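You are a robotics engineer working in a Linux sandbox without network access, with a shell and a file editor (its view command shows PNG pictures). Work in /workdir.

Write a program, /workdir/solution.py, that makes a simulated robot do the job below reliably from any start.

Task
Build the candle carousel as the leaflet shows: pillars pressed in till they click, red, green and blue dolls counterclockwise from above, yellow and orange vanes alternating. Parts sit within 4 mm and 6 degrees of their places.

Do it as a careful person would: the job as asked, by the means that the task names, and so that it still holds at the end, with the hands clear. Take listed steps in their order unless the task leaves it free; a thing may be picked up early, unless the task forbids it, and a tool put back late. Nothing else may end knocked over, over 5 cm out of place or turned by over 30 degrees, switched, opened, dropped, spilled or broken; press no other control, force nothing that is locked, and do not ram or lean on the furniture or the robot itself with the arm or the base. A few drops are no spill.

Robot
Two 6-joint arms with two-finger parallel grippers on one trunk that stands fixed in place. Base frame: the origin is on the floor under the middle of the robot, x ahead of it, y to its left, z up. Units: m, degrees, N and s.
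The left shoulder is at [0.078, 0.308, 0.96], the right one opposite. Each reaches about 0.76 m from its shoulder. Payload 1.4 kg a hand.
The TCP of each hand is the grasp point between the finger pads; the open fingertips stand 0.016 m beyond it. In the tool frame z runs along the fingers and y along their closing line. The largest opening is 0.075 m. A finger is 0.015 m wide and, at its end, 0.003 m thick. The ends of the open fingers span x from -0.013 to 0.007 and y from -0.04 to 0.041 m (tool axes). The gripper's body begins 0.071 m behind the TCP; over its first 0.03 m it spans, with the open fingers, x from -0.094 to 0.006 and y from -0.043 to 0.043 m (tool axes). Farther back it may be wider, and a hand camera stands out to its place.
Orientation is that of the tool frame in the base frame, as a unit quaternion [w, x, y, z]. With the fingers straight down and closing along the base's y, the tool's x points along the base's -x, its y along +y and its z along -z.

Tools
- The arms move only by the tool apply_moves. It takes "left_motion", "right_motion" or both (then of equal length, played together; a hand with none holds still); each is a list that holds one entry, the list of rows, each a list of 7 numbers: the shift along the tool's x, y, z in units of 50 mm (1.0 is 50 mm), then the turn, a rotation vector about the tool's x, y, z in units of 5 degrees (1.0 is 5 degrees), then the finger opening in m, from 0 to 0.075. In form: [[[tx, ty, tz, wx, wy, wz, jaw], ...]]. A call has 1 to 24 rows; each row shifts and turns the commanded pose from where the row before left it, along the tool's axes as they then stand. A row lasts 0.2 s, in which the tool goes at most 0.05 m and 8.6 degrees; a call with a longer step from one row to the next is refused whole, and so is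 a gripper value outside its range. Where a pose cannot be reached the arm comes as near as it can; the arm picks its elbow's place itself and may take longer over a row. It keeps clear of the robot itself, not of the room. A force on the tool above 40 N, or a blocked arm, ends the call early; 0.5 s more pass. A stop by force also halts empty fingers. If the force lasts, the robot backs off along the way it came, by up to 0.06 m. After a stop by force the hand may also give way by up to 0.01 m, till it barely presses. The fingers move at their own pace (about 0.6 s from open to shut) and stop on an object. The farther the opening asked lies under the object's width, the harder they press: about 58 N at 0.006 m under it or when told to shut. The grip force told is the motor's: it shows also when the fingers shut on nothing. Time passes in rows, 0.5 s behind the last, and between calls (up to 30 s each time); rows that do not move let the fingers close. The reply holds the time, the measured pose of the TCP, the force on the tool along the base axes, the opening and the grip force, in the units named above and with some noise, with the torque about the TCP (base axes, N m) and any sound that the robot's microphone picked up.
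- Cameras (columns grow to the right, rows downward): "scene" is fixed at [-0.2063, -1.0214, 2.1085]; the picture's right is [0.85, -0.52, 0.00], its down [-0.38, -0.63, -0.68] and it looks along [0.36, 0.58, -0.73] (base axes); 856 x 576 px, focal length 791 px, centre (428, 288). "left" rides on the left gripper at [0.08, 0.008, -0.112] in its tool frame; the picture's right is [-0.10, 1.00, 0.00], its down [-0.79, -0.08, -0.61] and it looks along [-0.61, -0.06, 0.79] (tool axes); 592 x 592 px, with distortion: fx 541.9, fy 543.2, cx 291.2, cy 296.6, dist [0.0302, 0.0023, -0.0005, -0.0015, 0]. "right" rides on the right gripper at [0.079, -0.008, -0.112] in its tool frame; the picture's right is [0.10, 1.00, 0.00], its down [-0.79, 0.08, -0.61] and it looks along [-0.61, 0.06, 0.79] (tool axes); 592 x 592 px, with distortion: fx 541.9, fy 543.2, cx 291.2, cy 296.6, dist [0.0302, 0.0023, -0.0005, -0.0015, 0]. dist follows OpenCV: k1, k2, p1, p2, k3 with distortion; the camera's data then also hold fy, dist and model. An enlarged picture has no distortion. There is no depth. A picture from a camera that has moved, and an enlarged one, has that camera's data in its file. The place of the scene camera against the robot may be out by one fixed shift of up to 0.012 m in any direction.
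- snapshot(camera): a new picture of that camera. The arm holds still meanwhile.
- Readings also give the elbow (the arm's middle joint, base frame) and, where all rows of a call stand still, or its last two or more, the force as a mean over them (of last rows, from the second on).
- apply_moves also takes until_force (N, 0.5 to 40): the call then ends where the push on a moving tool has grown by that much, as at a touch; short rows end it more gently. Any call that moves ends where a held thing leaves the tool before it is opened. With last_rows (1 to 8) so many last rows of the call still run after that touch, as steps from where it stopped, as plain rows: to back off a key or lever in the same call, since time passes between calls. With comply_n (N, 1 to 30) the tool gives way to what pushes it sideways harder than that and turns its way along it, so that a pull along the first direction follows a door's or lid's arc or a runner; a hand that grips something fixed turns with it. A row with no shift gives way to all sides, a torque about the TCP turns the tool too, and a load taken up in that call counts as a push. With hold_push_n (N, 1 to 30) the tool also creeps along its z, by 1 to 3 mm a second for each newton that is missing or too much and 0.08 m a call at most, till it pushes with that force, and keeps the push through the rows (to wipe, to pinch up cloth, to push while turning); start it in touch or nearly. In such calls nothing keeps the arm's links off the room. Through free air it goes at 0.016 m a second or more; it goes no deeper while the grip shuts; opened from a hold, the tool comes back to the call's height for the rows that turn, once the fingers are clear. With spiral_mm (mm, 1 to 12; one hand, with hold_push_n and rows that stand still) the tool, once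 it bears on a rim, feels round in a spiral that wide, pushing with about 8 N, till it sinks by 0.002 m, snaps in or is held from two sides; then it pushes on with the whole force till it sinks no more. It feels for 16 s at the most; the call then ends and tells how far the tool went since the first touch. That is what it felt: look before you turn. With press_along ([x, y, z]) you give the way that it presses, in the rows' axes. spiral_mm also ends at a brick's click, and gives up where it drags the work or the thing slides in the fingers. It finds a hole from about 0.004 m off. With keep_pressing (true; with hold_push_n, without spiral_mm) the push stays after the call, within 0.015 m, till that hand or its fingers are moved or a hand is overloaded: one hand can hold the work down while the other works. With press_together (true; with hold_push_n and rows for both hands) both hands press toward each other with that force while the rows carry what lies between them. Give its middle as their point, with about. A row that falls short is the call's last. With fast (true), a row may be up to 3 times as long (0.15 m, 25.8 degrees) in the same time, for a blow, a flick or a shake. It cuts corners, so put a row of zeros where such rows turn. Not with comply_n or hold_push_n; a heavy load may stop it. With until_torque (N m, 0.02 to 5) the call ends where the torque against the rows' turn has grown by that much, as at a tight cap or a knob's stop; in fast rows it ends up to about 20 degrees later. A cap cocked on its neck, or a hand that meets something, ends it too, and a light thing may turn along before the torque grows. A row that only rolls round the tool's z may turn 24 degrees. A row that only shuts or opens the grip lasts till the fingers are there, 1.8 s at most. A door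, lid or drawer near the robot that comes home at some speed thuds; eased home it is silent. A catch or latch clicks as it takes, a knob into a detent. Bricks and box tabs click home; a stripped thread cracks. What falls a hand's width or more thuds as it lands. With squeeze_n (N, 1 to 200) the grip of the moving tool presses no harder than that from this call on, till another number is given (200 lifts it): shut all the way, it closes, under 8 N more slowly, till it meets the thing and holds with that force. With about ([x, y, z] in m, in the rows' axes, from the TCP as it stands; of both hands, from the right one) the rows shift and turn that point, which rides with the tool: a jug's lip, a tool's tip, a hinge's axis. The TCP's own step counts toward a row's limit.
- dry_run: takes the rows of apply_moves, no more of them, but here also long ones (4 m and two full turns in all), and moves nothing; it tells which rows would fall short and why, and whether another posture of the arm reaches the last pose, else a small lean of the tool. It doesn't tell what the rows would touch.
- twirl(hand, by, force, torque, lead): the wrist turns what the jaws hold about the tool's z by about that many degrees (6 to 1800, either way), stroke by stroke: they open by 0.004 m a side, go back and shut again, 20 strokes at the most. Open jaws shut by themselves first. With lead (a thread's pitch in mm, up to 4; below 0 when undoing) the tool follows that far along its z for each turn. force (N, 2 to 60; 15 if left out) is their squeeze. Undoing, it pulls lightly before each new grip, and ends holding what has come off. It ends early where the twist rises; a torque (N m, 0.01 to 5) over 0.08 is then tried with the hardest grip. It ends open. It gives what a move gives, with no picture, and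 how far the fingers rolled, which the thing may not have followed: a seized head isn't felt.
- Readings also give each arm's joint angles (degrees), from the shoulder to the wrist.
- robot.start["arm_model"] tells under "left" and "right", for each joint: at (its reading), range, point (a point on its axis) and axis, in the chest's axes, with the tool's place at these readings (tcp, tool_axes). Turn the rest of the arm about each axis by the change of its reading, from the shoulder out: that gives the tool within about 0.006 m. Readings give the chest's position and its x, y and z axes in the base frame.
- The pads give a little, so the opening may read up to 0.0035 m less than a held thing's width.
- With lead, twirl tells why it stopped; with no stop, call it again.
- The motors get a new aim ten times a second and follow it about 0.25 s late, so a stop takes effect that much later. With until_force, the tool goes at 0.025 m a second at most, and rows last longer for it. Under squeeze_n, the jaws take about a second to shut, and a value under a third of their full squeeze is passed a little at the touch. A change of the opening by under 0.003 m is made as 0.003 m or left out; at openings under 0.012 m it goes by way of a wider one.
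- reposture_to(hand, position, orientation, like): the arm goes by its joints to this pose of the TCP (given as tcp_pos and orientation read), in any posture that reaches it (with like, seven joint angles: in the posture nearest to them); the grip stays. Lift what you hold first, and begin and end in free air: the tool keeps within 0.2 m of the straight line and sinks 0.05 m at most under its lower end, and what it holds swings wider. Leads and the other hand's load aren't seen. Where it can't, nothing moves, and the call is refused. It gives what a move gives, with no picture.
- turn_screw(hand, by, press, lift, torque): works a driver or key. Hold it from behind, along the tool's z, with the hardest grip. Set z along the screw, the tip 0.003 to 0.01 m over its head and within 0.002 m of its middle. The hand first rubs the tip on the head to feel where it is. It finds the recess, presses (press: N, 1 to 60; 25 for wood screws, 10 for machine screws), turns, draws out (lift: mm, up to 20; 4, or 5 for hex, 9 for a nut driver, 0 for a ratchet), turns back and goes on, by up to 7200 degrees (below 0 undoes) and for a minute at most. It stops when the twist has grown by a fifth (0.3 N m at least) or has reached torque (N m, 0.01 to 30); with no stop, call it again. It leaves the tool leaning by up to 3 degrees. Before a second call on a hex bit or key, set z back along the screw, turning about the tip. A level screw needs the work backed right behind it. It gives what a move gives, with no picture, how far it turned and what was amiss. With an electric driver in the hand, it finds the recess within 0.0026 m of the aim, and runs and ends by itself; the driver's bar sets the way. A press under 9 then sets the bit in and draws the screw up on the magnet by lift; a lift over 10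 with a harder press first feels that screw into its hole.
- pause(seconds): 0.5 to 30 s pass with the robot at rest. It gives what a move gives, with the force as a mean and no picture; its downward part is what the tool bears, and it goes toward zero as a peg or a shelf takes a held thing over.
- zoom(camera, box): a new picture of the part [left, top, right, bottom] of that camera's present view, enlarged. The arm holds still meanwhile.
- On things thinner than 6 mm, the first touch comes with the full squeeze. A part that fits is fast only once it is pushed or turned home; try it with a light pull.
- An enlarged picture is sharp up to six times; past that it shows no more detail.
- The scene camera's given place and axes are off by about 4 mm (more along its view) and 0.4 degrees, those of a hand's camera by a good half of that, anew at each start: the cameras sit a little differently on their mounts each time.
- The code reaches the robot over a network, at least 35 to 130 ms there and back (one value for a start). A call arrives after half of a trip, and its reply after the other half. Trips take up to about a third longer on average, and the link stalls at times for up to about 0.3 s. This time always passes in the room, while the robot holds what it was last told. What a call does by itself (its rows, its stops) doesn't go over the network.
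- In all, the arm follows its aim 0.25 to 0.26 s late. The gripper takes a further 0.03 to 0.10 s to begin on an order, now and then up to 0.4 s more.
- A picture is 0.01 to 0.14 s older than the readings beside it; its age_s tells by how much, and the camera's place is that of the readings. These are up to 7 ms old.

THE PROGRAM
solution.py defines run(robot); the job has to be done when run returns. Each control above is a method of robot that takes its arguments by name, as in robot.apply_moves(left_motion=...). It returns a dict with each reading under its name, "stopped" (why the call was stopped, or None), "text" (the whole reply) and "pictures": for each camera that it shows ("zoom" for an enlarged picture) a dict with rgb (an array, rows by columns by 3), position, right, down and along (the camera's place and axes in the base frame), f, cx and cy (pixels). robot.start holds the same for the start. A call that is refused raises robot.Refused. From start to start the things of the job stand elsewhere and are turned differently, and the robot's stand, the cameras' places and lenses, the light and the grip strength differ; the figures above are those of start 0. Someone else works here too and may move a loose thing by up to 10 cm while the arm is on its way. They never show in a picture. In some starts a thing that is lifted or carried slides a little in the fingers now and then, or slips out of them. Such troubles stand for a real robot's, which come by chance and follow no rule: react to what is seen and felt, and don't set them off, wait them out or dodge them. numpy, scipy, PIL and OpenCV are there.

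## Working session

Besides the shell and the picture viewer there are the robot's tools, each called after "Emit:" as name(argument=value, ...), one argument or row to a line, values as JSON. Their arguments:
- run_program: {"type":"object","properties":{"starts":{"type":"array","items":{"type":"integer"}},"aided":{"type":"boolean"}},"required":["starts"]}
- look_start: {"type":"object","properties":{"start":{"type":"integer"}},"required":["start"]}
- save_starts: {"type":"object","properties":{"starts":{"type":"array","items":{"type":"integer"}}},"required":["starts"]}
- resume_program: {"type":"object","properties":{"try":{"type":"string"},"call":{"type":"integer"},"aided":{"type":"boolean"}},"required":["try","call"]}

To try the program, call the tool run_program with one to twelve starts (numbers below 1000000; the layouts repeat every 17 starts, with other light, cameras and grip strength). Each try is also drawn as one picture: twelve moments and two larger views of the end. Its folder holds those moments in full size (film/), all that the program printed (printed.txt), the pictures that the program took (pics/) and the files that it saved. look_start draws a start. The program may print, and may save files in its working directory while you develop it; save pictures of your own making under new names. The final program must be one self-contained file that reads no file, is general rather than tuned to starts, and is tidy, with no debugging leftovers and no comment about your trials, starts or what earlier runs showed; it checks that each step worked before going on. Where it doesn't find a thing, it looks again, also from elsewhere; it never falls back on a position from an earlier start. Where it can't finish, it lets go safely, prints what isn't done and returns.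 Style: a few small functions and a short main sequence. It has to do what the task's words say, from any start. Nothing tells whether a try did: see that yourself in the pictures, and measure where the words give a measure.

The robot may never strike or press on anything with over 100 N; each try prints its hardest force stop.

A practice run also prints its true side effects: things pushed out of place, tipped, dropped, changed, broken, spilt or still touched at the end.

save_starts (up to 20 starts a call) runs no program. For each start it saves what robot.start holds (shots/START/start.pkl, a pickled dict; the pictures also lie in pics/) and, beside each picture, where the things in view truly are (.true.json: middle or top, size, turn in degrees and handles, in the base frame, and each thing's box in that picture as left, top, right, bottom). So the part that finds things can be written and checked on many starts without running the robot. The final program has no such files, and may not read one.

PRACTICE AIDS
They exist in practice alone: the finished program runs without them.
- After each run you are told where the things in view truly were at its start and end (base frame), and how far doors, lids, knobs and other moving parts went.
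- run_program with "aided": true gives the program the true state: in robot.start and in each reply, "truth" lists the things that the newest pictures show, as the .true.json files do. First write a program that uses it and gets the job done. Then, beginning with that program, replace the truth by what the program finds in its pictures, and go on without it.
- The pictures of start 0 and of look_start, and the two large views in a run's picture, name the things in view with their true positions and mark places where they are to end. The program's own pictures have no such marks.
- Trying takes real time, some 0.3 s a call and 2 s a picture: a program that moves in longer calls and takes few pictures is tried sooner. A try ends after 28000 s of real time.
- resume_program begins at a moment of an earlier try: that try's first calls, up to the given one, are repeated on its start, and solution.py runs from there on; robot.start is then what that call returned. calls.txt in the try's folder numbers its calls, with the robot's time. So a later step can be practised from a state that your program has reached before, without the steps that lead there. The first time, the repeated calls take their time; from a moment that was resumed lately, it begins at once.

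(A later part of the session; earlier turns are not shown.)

View /tmp/v/a.png

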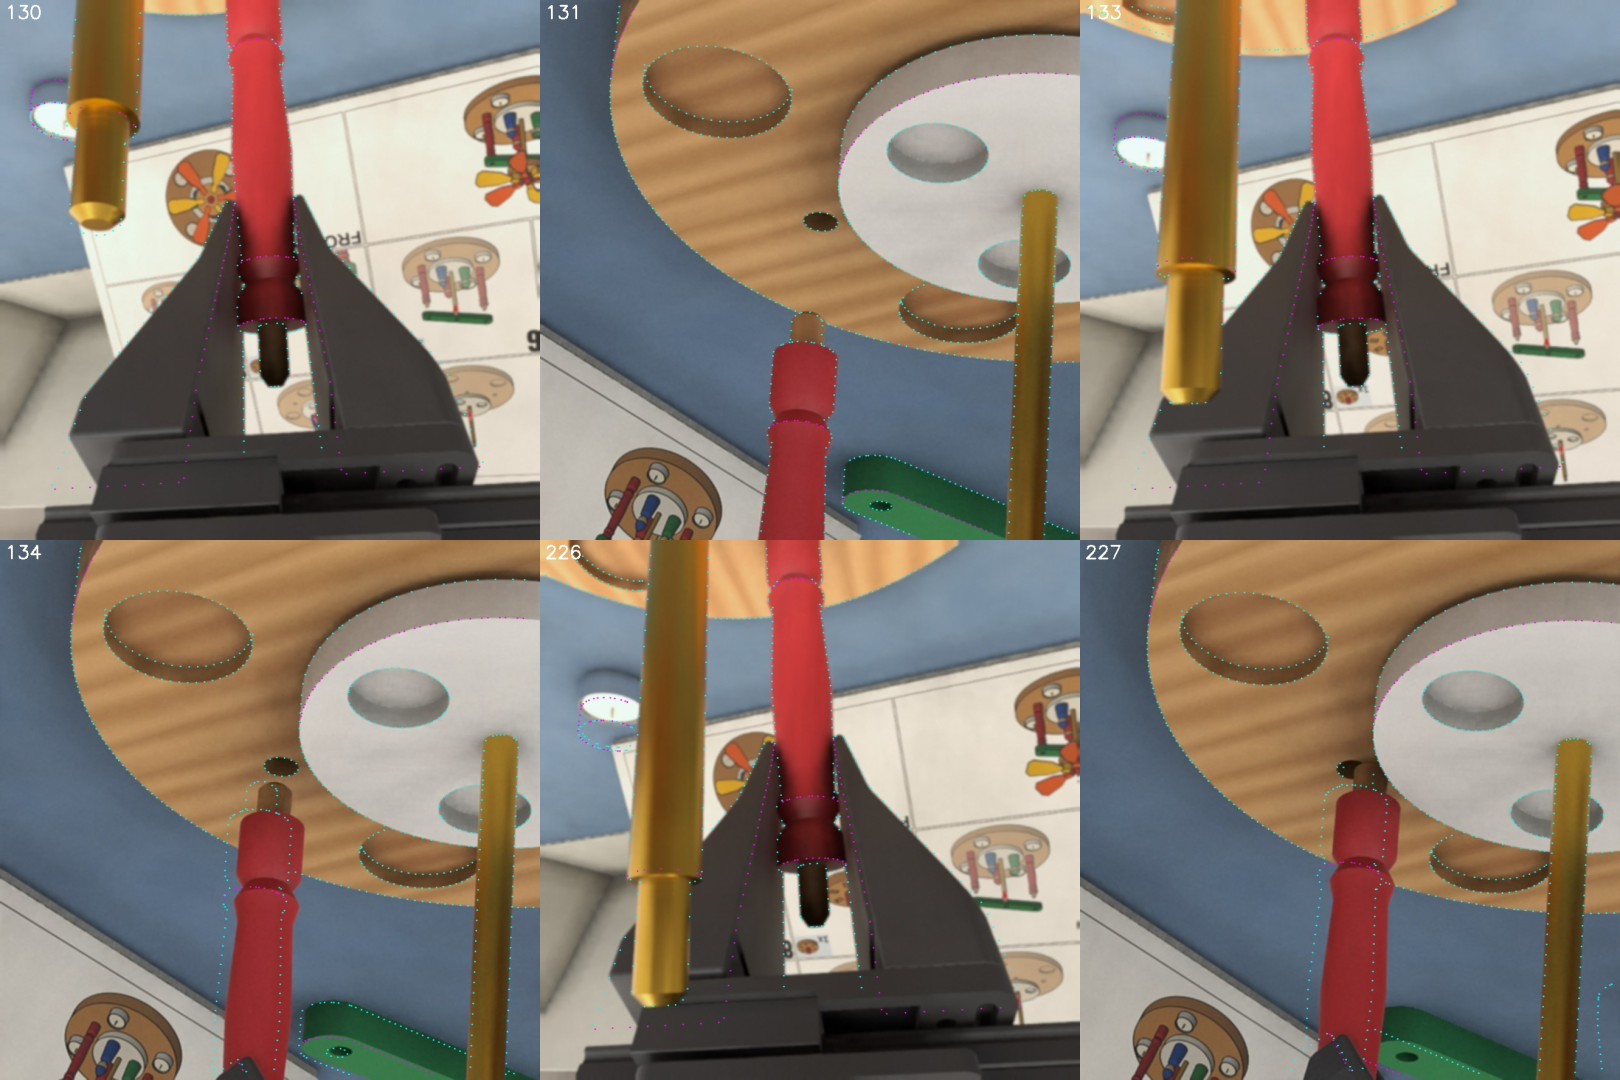

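```bash
cd /workdir; wc -l src/*.py; cat src/a_geom.py src/b_shapes.py
```

```text
  138 src/a_geom.py
   61 src/b_shapes.py
  296 src/c_world.py
  340 src/d_arm.py
  120 src/e_kit.py
  100 src/f_plan.py
  291 src/g_hand.py
  122 src/h_main.py
 1468 total
"""Builds the candle carousel in the leaflet's order.

The parts are known by their shapes. Their outlines are fitted to the camera pictures, and one
Kalman filter keeps the parts' poses together with the errors of the arms and cameras. Each part
is picked up, lined up over its seat by sight, eased in, and checked after letting go.
Shapes are written in millimetres; all else is in metres and radians unless a name says otherwise.
"""
import cv2
import numpy as np
from scipy.spatial import ConvexHull, cKDTree
from scipy.spatial.transform import Rotation

MM, DEG = 1e-3, np.pi / 180
TABLE = 0.74
WORK_AREA = (0.28, 0.8), (-0.65, 0.65)
WORK_SPOT = np.array([0.475, 0.02, TABLE])  # where both hands reach into the carousel
UP = np.array([0.0, 0.0, 1.0])


# ---------------------------------------------------------------- poses

def rotvec(matrix):
    return Rotation.from_matrix(matrix.reshape(-1, 3, 3)).as_rotvec().reshape(matrix.shape[:-1])


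def pose(shift=(0, 0, 0), turn=(0, 0, 0)):
    """The 4 x 4 pose with this translation and rotation vector."""
    out = np.eye(4)
    out[:3, :3], out[:3, 3] = cv2.Rodrigues(np.array(turn, float))[0], shift
    return out


def spot(x, y, z, yaw=0.0):
    """An upright pose, from millimetres and degrees."""
    return pose(np.array([x, y, z]) * MM, UP * yaw * DEG)


def inv(frame):
    return np.linalg.inv(frame)


def carry(frame, points):
    return points @ frame[:3, :3].T + frame[:3, 3]


def yaw_of(frame):
    return np.arctan2(frame[1, 0], frame[0, 0])


def lean_of(frame):
    return np.arccos(np.clip(frame[..., 2, 2], -1, 1))


def wrap(angle, period=2 * np.pi):
    return (angle + period / 2) % period - period / 2


def unit(vectors):
    return vectors / (np.linalg.norm(vectors, axis=-1, keepdims=True) + 1e-12)


# ---------------------------------------------------------------- shapes

def ring(radius, z, x=0.0, y=0.0):
    angle = np.linspace(0, 2 * np.pi, 4 * int(2 + 2.5 * radius ** 0.5), endpoint=False)
    return np.c_[x + radius * np.cos(angle), y + radius * np.sin(angle), np.full(len(angle), z)]


def lathe(*profile):
    """Corners of a convex turned solid, from (radius, height) pairs."""
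    widest = max(radius for radius, _ in profile)
    return np.vstack([ring(widest, z) * [radius / widest, radius / widest, 1] for radius, z in profile])


def box(xs, ys, zs):
    return np.array([[x, y, z] for x in xs for y in ys for z in zs], float)


def turned(points, degrees):
    return carry(spot(0, 0, 0, degrees), np.array(points, float))


def depth_outside(planes, points):
    """How far points lie outside a convex solid (below 0: inside); a little short near its corners."""
    return (points @ planes[:, :3].T + planes[:, 3]).max(-1)


class Shape:
    """Convex solids and level loops drawn on them, each with a colour; kept as short edge pieces.

    A loop is a "hole" (the colour lies round it), a "disc" (the colour fills it) or a "floor" (a
    sunken disc, of which only the far side shows).
    """

    def __init__(self, solids, loops=()):
        hulls = [ConvexHull(np.array(corners, float) * MM) for corners, _ in solids]
        self.hulls = [(hull.points, np.unique(hull.equations.round(7), axis=0)) for hull in hulls]
        pieces = []
        for hull, (_, colour) in zip(hulls, solids):
            face, k = np.nonzero(hull.neighbors > np.arange(len(hull.neighbors))[:, None])
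            normals = hull.equations[face, :3], hull.equations[hull.neighbors[face, k], :3]
            ends = hull.points[hull.simplices[face, (k + 1) % 3]], hull.points[hull.simplices[face, (k + 2) % 3]]
            bent = (normals[0] * normals[1]).sum(1) < 0.99999
            piece = self.cut(*(part[bent] for part in ends + normals), colour, False)
            for (corners, planes), (_, other) in zip(self.hulls, solids):
                if corners is not hull.points:
                    outside = depth_outside(planes, piece[0]) > (0.1 if other == colour else -0.1) * MM
                    piece = [column[outside] for column in piece]
            pieces.append(piece)
        for loop, colour, kind in loops:
            loop = np.array(loop, float) * MM
            inward = unit(loop.mean(0) - (loop + np.roll(loop, 1, 0)) / 2)
            facing = inward if kind == "floor" else 0 * inward + UP
            pieces.append(self.cut(loop, np.roll(loop, 1, 0), facing, inward if kind == "hole" else -inward, colour, True))
        (self.points, self.steps, self.first, self.second,
         self.colour, self.drawn) = (np.concatenate(column) for column in zip(*pieces))
        self.sharp = ((self.first * self.second).sum(1) < 0.6) & ~self.drawn
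        skin = np.vstack([self.points] + [self.scatter(hull) for hull in hulls])
        self.skin = skin[np.unique((skin / (3 * MM)).round(), axis=0, return_index=True)[1]]

    @staticmethod
    def cut(start, end, first, second, colour, drawn):
        counts = np.ceil(np.linalg.norm(end - start, axis=1) / (1.5 * MM)).astype(int)
        edge = np.repeat(np.arange(len(counts)), counts)
        steps = ((end - start) / counts[:, None])[edge]
        along = np.concatenate([np.arange(count) + 0.5 for count in counts])[:, None]
        return (start[edge] + along * steps, steps, first[edge], second[edge],
                np.full(len(edge), layer(colour)), np.full(len(edge), drawn))

    @staticmethod
    def scatter(hull):
        """Points strewn over the faces of a solid."""
        random, faces = np.random.default_rng(0), hull.points[hull.simplices]
        areas = np.linalg.norm(np.cross(faces[:, 1] - faces[:, 0], faces[:, 2] - faces[:, 0]), axis=1)
        faces = faces[random.choice(len(faces), int(hull.area / (6 * MM) ** 2), p=areas / areas.sum())]
        return (faces * random.dirichlet([1, 1, 1], len(faces))[..., None]).sum(1)


# Hue, hue tolerance (degrees) and least saturation. "any" fits all colours; "dull" too, but its edges count little.
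COLOURS = {"red": (355, 13, 0.35), "green": (140, 30, 0.3), "blue": (222, 16, 0.42), "yellow": (52, 12, 0.3),
           "orange": (22, 12, 0.35), "vane": (38, 28, 0.38), "wood": (35, 22, 0.12),
           "white": None, "any": None, "dull": None}
layer = list(COLOURS).index

PILLAR_SPAN, LIGHT_SPAN, DOLL_SPAN, SLOT_SPAN = 74.0, 90.0, 34.0, 26.0
BASE_TOP, DISC_TOP, PILLAR_TOP, SHAFT_TOP, HUB_TOP, HOLDER_TOP, RACK_TOP = 20, 13.5, 116.3, 144, 16.4, 20.2, 23.1


def doll_shape(colour):
    return Shape([(lathe((12.2, 0), (13, 0.8), (13, 11.5), (10.55, 33.5), (5.1, 39.5)), colour),
                  (lathe((5.1, 39.5), (9.15, 43.6), (10.6, 52.5)), "wood"),
                  (lathe((10.5, 52.5), (10.4, 53.3), (6.2, 60), (0.8, 66)), colour)])


def vane_shape(colour):
    pitch = 30 * DEG
    blade = [(x, w * np.cos(pitch) + t * np.sin(pitch), 11.8 + w * np.sin(pitch) - t * np.cos(pitch))
             for x, half in ((7.7, 4.8), (34.9, 16.2), (77.4, 21), (87.4, 12)) for w in (-half, half) for t in (-1.1, 1.1)]
    return Shape([(box((-8.4, 8.4), (-6.45, 6.45), (0, 17.5)), colour), (blade, colour),
                  (box((-5.9, 5.9), (-3.9, 3.9), (-15, 0)), "dull")])


def finger_shape(side):
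    cuts = [box((6.1, -4.6), (0, 2.9), [16]), box((6, -16.7), (0.2, 5.1), [4]), box((6, -30), (1.1, 7.8), [-10.5]),
            box((5.7, -66.2), (3.7, 24.6), [-50]), box((5.7, -92), (3.7, 25), (-60, -70))]
    return Shape([(np.vstack(pair) * [1, side, 1], "any") for pair in zip(cuts, cuts[1:])])


BASE = Shape([(lathe((117.9, 1.2), (117.9, BASE_TOP)), "wood")],
             [(ring(r, BASE_TOP, x), "wood", "hole") for r, x in ((4.05, 0), (5, -PILLAR_SPAN), (5, PILLAR_SPAN))]
             + [(turned(ring(19.7, z, LIGHT_SPAN), a), "wood", kind) for a in range(45, 360, 90)
                for z, kind in ((BASE_TOP, "hole"), (BASE_TOP - 5, "floor"))])
TURNTABLE = Shape([(lathe((55.05, 2.5), (55.05, DISC_TOP)), "white"), (lathe((4.6, DISC_TOP), (4.6, SHAFT_TOP)), "wood"),
                   (lathe((3.2, SHAFT_TOP), (3.2, 158.4), (2.2, 159.4)), "wood"),
                   (lathe((2.3, -14), (3.6, -12.5), (3.6, 2.5)), "wood")],
                  [(turned(ring(13.4, DISC_TOP, DOLL_SPAN), a), "white", "hole") for a in (0, 120, 240)])
PILLAR = Shape([(lathe((3, -13), (4.5, -11.5), (4.5, 0)), "wood"), (lathe((3.75, PILLAR_TOP), (3.75, 130), (2, 132)), "wood")]
               + [(lathe(*profile), "red") for profile in (
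                   [(9.2, 0), (9.2, 16.3), (6.75, 19.9)], [(6.75, 19.9), (9.3, 24.9), (7.8, 27.3)],
                   [(7.8, 27.3), (9.15, 60.5), (7.5, 97.3)], [(7.5, 97.3), (9.2, 99.3), (6.85, 104.1)],
                   [(6.85, 104.1), (9.2, 108.6), (9.2, PILLAR_TOP)])])
LIGHT = Shape([(lathe((19, 0), (19, 15.8)), "dull")], [(ring(18.75, 15.8), "white", "disc"), (ring(17, 14.1), "white", "floor")])
BRIDGE = Shape([(np.vstack([ring(13.05, z, x) for x in (-76.9, 76.9) for z in (0, 14.9)]), "green")],
               [(ring(r, 14.9, x), "green", "hole") for r, x in ((5.5, 0), (4.35, -PILLAR_SPAN), (4.35, PILLAR_SPAN))])
HUB = Shape([(lathe((38.83, 0), (38.83, HUB_TOP)), "wood"), (lathe((8.85, HUB_TOP), (8.85, 35.8), (6.05, 40.5), (2, 43)), "red")],
            [(turned([(SLOT_SPAN + x, y, HUB_TOP) for x, y in ((-6.3, -4.3), (6.3, -4.3), (6.3, 4.3), (-6.3, 4.3))], a),
              "wood", "hole") for a in range(0, 360, 60)])
HOLDER = Shape([(box((-50, 180), (-30, 30), (0, HOLDER_TOP)), "any")])
RACK = Shape([(box((-23.3, 23.3), (-150, 150), (0, RACK_TOP)), "any")])
PALM = Shape([(np.vstack([box((-93, 4), (-43, 43), (-82, -66)), ring(33, -135, -44.5)[::2]]), "any")])
WRIST = Shape([(box((-128, -8), (-34, 34), (-205, -132)), "any")])


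def camera_shape(mount):
    """The hand camera's case and its stalk."""
    case = carry(mount, box((-11, 11), (-11, 11), (-22, -1)) * MM) / MM
    return Shape([(case, "any"), (np.vstack([box((-5, 5), (-5, 5), (-5, 5)) + end for end in (case.mean(0), (0, 0, -118))]), "any")])
```

```bash
cd /workdir; cat src/c_world.py
```

```text
# ---------------------------------------------------------------- what is known, and how well

class Node:
    """A frame that hangs on another one, with six error terms in the filter."""

    def __init__(self, world, parent=None, local=np.eye(4), spread=np.zeros(6)):
        self.world, self.terms = world, slice(6 * len(world.nodes), 6 * len(world.nodes) + 6)
        world.nodes.append(self)
        world.cov = np.pad(world.cov, (0, 6))
        self.hang(parent, local, spread)

    def hang(self, parent, local, spread):
        """Starts anew at this pose on the parent, forgetting what was known."""
        self.parent, self.local = parent, local
        self.world.cov[self.terms], self.world.cov[:, self.terms] = 0, 0
        self.loosen(spread)

    def loosen(self, spread):
        self.world.cov[self.terms, self.terms] += np.diag(np.square(spread))

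    def correct(self, step):
        self.local = self.local @ pose(step[:3], step[3:])

    @property
    def frame(self):
        return self.local if self.parent is None else self.parent.frame @ self.local

    @property
    def place(self):
        return self.frame[:3, 3]

    def twists(self, about):
        """How each error term of the filter shifts and turns this frame, seen at a point."""
        out = np.zeros((6, len(self.world.cov))) if self.parent is None else self.parent.twists(about)
        frame = self.frame
        axes = frame[:3, :3]
        out[:3, self.terms] = np.c_[axes, np.cross(axes.T, about - frame[:3, 3]).T]
        out[3:, self.terms] = np.c_[np.zeros((3, 3)), axes]
        return out

    def hangs_on(self, node):
        return self is node or (self.parent is not None and self.parent.hangs_on(node))


def spread(across, height=0.0, lean=0.0, yaw=0.0):
    """Six standard deviations, from millimetres and degrees."""
    return np.array([across * MM, across * MM, height * MM, lean * DEG, lean * DEG, yaw * DEG])


class Thing(Node):
    """A node with a shape. It counts in pictures and plans once it has been found; its drift is how much it may
    shift from one picture to the next."""

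    def __init__(self, world, name, shape, *hanging):
        super().__init__(world, *hanging)
        self.name, self.shape, self.drift = name, shape, spread(0.5, 0.3, 0.4, 0.5)
        self.found = self.built_in = False
        self.spun = 0  # degrees either way by which it may have turned unseen
        world.things.append(self)

    def family(self):
        return [thing for thing in self.world.things if thing.hangs_on(self)]

    def root(self):
        """The thing on the table or in a hand that carries this one."""
        return self.parent.root() if isinstance(self.parent, Thing) else self


class World:
    def __init__(self):
        self.nodes, self.things, self.cov = [], [], np.zeros((0, 0))

    def correct(self, step):
        for node in self.nodes:
            if step[node.terms].any():
                node.correct(step[node.terms])

    def save(self):
        return self.cov.copy(), [node.local for node in self.nodes]

    def restore(self, saved):
        self.cov = saved[0].copy()
        for node, local in zip(self.nodes, saved[1]):
            node.local = local


# ---------------------------------------------------------------- seeing

SHADE = np.array([-0.04, 0, -0.066])  # round this point of the hand, things are too dark to show their colour


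class View:
    """One picture, and the fitting of shapes to it."""

    def __init__(self, picture, camera):
        self.camera, self.world = camera, camera.world
        self.focal, self.centre = picture["f"], np.array([picture["cx"], picture["cy"]])
        rgb = np.ascontiguousarray(picture["rgb"], np.uint8)
        self.size = np.array(rgb.shape[1::-1])
        if "dist" in picture:
            lens, ideal = (np.array([[self.focal, 0, self.centre[0]], [0, fy, self.centre[1]], [0, 0, 1]])
                           for fy in (picture.get("fy", self.focal), self.focal))
            maps = cv2.initUndistortRectifyMap(lens, np.array(picture["dist"], float), None, ideal,
                                               rgb.shape[1::-1], cv2.CV_32FC1)
            rgb = cv2.remap(rgb, *maps, cv2.INTER_CUBIC, borderMode=cv2.BORDER_REPLICATE)
        self.rgb = cv2.GaussianBlur(np.minimum(rgb * camera.gains, 1), (0, 0), 0.8)
        self.lab = cv2.cvtColor(self.rgb, cv2.COLOR_RGB2Lab) * np.float32([0.7, 1, 1])
        hue, saturation, value = cv2.split(cv2.cvtColor(self.rgb, cv2.COLOR_RGB2HSV))
        likeness = [np.exp(-0.5 * (wrap(hue - mean, 360) / width) ** 4) * np.clip((saturation - least) / 0.15 + 0.5, 0, 1)
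                    for mean, width, least in filter(None, COLOURS.values())]
        likeness += [np.clip((0.22 - saturation) / 0.1, 0, 1) * np.clip(value / 0.2 - 2, 0, 1)] + [np.ones_like(hue)] * 2
        self.likeness, self.blurred = np.dstack([np.uint8(255 * share) for share in likeness]), {}

    def project(self, points, frame=None):
        seen = carry(inv(self.camera.frame) if frame is None else frame, points)
        return self.centre + self.focal * seen[..., :2] / np.maximum(seen[..., 2:], 0.01)

    def hidden(self, points, pixels, things, owner=None):
        """Which of these points lie behind one of the things."""
        out, eye = np.zeros(len(points), bool), self.camera.frame
        for thing in things if len(points) else []:
            frame = thing.frame
            to_eye, to_thing = inv(eye) @ frame, inv(frame)
            margin = -0.2 * MM if thing is owner else 0.6 * MM
            for corners, planes in thing.shape.hulls:
                outline = self.project(corners, to_eye)
                near = np.flatnonzero(~out & (pixels > outline.min(0) - 4).all(1) & (pixels < outline.max(0) + 4).all(1))
                if len(near):
                    start = planes[:, :3] @ carry(to_thing, eye[:3, 3]) + planes[:, 3] - margin
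                    slope = carry(to_thing, points[near]) @ planes[:, :3].T + planes[:, 3] - margin - start
                    cross = -start / np.where(slope == 0, 1e-12, slope)
                    enter, leave = np.where(slope < 0, cross, 0).max(1), np.where(slope >= 0, cross, 1).min(1)
                    out[near] = (enter < leave) & ((leave < 1) | (thing is not owner))
        return out

    def outline(self, thing):
        """Visible edge points of a thing: their places, outward normals in the picture, colours and weights."""
        shape, frame = thing.shape, thing.frame
        to_eye = inv(self.camera.frame) @ frame
        sight = inv(to_eye)[:3, 3] - shape.points
        first, second = (sight * shape.first).sum(1) > 0, (sight * shape.second).sum(1) > 0
        border = np.where(shape.drawn, first, first != second)
        keep = np.flatnonzero(border | (shape.sharp & first & second))
        pixels = self.project(shape.points[keep], to_eye)
        tangents = self.project(shape.points[keep] + shape.steps[keep], to_eye) - pixels
        inside = ((pixels > 5) & (pixels < self.size - 6)).all(1) & (carry(to_eye, shape.points[keep])[:, 2] > 0.03)
        spaced = np.diff(np.cumsum(np.linalg.norm(tangents, axis=1) * inside) // 3, prepend=0) > 0
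        keep, pixels, tangents = keep[spaced], pixels[spaced], tangents[spaced]
        outward = shape.second[keep] + shape.first[keep] * ~shape.drawn[keep, None]
        normals = unit(tangents[:, ::-1] * [1, -1])
        normals *= np.sign((normals * (self.project(shape.points[keep] + outward * MM, to_eye) - pixels)).sum(1))[:, None]
        points = carry(frame, shape.points[keep])
        shown = ~self.hidden(points, pixels, [other for other in self.world.things if other.found or other is thing], thing)
        keep = keep[shown]
        weights = np.where(border[keep], 1, 0.4) * np.where(shape.colour[keep] == layer("dull"), 0.3, 1)
        shades = [carry(other.frame, SHADE) for other in self.world.things if other.name == "palm"]
        shaded = np.linalg.norm(points[shown][:, None] - shades, axis=2).min(1) < 0.075
        return points[shown], normals[shown], np.where(shaded, layer("any"), shape.colour[keep]), weights

    def tint(self, thing):
        """How much more yellow than orange a thing looks."""
        points, normals, _, _ = self.outline(thing)
        x, y = (self.project(points) - 2 * normals + 0.5).astype(int).T
        return np.sum(self.likeness[y, x, layer("yellow")] / 255 - self.likeness[y, x, layer("orange")] / 255)

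    def shows(self, things):
        """The share of these things that lies in the picture and is not behind the hand."""
        points = np.vstack([carry(thing.frame, thing.shape.skin[::7]) for thing in things])
        pixels = self.project(points)
        hand = [thing for thing in self.world.things if thing.parent is self.camera.parent and thing not in things]
        return (((pixels > 0) & (pixels < self.size)).all(1) & ~self.hidden(points, pixels, hand)).mean()

    def leverage(self, points, normals, about):
        """How far a twist about a point moves these edge points along their normals, in pixels."""
        eye = self.camera.frame
        seen = carry(inv(eye), points)
        push = np.c_[normals, -(normals * seen[:, :2]).sum(1) / seen[:, 2]] * self.focal / seen[:, 2:] @ eye[:3, :3].T
        return np.c_[push, np.cross(points - about, push)]

    def contrast(self, pixels, normals, colours, reach):
        """From 0 to 1: how much each place looks like an edge with the right colour inside it."""
        if reach not in self.blurred:
            self.blurred[reach] = [cv2.GaussianBlur(image, (0, 0), reach / 2.5).reshape(self.size.prod(), -1)
                                   for image in (self.lab, self.likeness)]
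        lab, likeness = self.blurred[reach]
        inner, outer = (np.clip(pixels + side * reach * normals + 0.5, 0, self.size - 1).astype(int) @ [1, self.size[0]]
                        for side in (-1, 1))
        step = lab.take(inner, 0) - lab.take(outer, 0)
        step = np.einsum("...i,...i", step, step)
        return step / (step + 60) * (0.1 + 0.9 / 255 * likeness[inner, colours])

    def search(self, edges, about, cov):
        """The twist, within this covariance, that lays the edges best on the picture: coarse to fine."""
        random = np.random.default_rng(0)
        pick = random.permutation(len(edges[0]))[:110]
        points, normals, colours, weights = (column[pick] for column in edges)
        values, vectors = np.linalg.eigh(cov)
        root = vectors * np.sqrt(np.maximum(values, 0))
        _, sigma, turn = np.linalg.svd(self.leverage(points, normals, about) @ root / len(points) ** 0.5, False)
        root, sigma = root @ turn.T, sigma + 1e-9
        size = np.linalg.norm(self.project(points).std(0))
        reach = 1.5
        while np.maximum(1, 5 * sigma / reach).prod() > 1000 and reach < size / 5:
            reach *= 2
        tries = random.uniform(-2.8, 2.8, (int(np.clip(3 * np.maximum(1, 5 * sigma / reach).prod(), 200, 40000)), 6))
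        tries[0] = 0
        eye = inv(self.camera.frame)
        while True:
            tries *= sigma > reach / 6
            scores = -0.003 * (tries ** 2).sum(1)
            for k in range(0, len(tries), 2000):
                twists = tries[k:k + 2000] @ root.T
                moved = (points - about) @ Rotation.from_rotvec(-twists[:, 3:]).as_matrix() + (about + twists[:, None, :3])
                scores[k:k + 2000] += self.contrast(self.project(moved, eye), normals, colours, reach) @ weights / weights.sum()
            best = tries[np.argsort(-scores)[:40]]
            if reach <= 1.5 and (len(tries) == 800 or sigma[0] < 2):
                return root @ best[0]
            tries = np.vstack([best, np.repeat(best, 19, 0) + random.normal(size=(760, 6)) * np.minimum(0.4 * reach / sigma, 0.8)])
            reach = max(1.5, reach / 2)

    def snap(self, pixels, normals, colours, reach):
        """The offset along each normal to the nearest good edge in the picture, and that edge's strength."""
        offsets = np.arange(-reach - 1.5, reach + 1.6, 0.5)
        lines = pixels[:, None] + offsets[:, None] * normals[:, None]
        profile = sum(cv2.remap(self.lab, np.float32(lines + k * normals[:, None, ::-1] * [1, -1]), None, cv2.INTER_LINEAR,
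                                borderMode=cv2.BORDER_REPLICATE) for k in (-1.5, 0, 1.5)) / 3
        slope = np.linalg.norm(profile[:, 4:] - profile[:, :-4], axis=2)
        left, middle, right = slope[:, :-2], slope[:, 1:-1], slope[:, 2:]
        peaks = np.where((middle >= left) & (middle > right), middle, 0)
        inner = np.clip(lines[:, 3:-3] - 2 * normals[:, None] + 0.5, 0, self.size - 1).astype(int)
        peaks *= 0.3 + 0.7 / 255 * self.likeness[inner[..., 1], inner[..., 0], colours[:, None]]
        at = np.arange(len(pixels)), (np.sqrt(peaks) * np.exp(-(offsets[3:-3] / reach) ** 2)).argmax(1)
        fine = 0.25 * (right - left)[at] / np.maximum((2 * middle - left - right)[at], 1e-6)
        return offsets[3:-3][at[1]] + np.clip(fine, -0.5, 0.5), peaks[at]

    def relative(self, thing, about):
        return thing.twists(about) - self.camera.twists(about)

    def fit(self, thing, least=0.5, group=None, within=0.03):
        """Corrects the filter by the thing's outline. Gives the share of it that was seen (None if out of view)."""
        world, group = self.world, group or [thing]
        edges = [np.concatenate(column) for column in zip(*map(self.outline, group))]
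        if edges[3].sum() < 14:
            return None
        before, about = world.save(), edges[0].mean(0)
        relative = self.relative(thing, about)
        cov = relative @ world.cov @ relative.T + np.diag(spread(0.1, 0.1, 0.1, 0.1) ** 2)
        gain = world.cov @ relative.T @ np.linalg.inv(cov)
        coarse = self.search(edges, about, np.linalg.inv(np.linalg.inv(cov) + np.diag([within ** -2] * 3 + [0] * 3)))
        world.correct(gain @ coarse)
        points, normals, colours, weights = (np.concatenate(column) for column in zip(*map(self.outline, group)))
        share, twist = 0.0, np.zeros(6)
        if weights.sum() >= 10:
            about = about + coarse[:3]
            pixels, lever = self.project(points), self.leverage(points, normals, about)
            for reach in (4, 3, 3, 2, 2, 2):
                offsets, strength = self.snap(pixels + normals * (lever @ twist)[:, None], normals, colours, reach)
                trust = weights * strength ** 2 / (strength ** 2 + 9) / (1 + (2.5 * offsets / reach) ** 2) ** 2
                known = lever.T * trust @ lever
                twist = np.linalg.solve(known + np.linalg.inv(cov),
                                        lever.T * trust @ (offsets + lever @ twist) - np.linalg.solve(cov, coarse))
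            match = self.contrast(pixels + normals * (lever @ twist)[:, None], normals, colours, 1.5)
            share = np.sqrt(match * np.exp(-(offsets / 1.3) ** 2)) * (strength > 0) @ weights / weights.sum()
        if share < least:
            world.restore(before)
            return share
        world.correct(gain @ twist)
        world.cov -= gain @ (cov - np.linalg.inv(known + np.linalg.inv(cov))) @ gain.T
        return share

    def spin(self, thing, most):
        """Turns a round thing, by so many degrees at most, so that its holes lie where the picture shows them."""
        shape, angles = thing.shape, np.radians(np.arange(-most, most))
        frames = np.array([inv(self.camera.frame) @ thing.frame @ pose(turn=UP * angle) for angle in angles])
        pixels, ahead = (self.project(points @ frames[:, :3, :3].transpose(0, 2, 1) + frames[:, None, :3, 3], np.eye(4))
                         for points in (shape.points[shape.drawn], (shape.points + shape.second * MM)[shape.drawn]))
        sight = np.linalg.inv(frames)[:, None, :3, 3] - shape.points[shape.drawn]
        shown = ((pixels > 0) & (pixels < self.size)).all(2) & ((sight * shape.first[shape.drawn]).sum(2) > 0)
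        scores = (self.contrast(pixels, unit(ahead - pixels), shape.colour[shape.drawn], 3) - 0.15) * shown
        thing.correct(np.r_[np.zeros(5), angles[scores.sum(1).argmax()]])

    def blobs(self, colour, height, radius, least):
        """Places over the table where this colour fills a circle so much more than the ring round it, best first."""
        cell = max(radius / 7, 2.5)
        xs, ys = (np.arange(*span, cell * MM) for span in WORK_AREA)
        places = np.dstack([*np.meshgrid(xs, ys), np.full((len(ys), len(xs)), TABLE + height * MM)])
        plan = cv2.remap(np.float32(self.likeness[..., layer(colour)]) / 255,
                         np.float32(self.project(places)), None, cv2.INTER_LINEAR)
        distance = np.hypot(*np.mgrid[-12:13, -12:13]) * cell / radius
        circle, around = distance < 1, (distance > 1.2) & (distance < 1.6)
        score = cv2.filter2D(plan, -1, circle / circle.sum() - around / around.sum(), borderType=cv2.BORDER_CONSTANT)
        score = cv2.GaussianBlur(score, (0, 0), 1)
        peaks = (score == cv2.dilate(score, np.ones((15, 15)))) & (score > least)
        return places[peaks][np.argsort(-score[peaks])]
```

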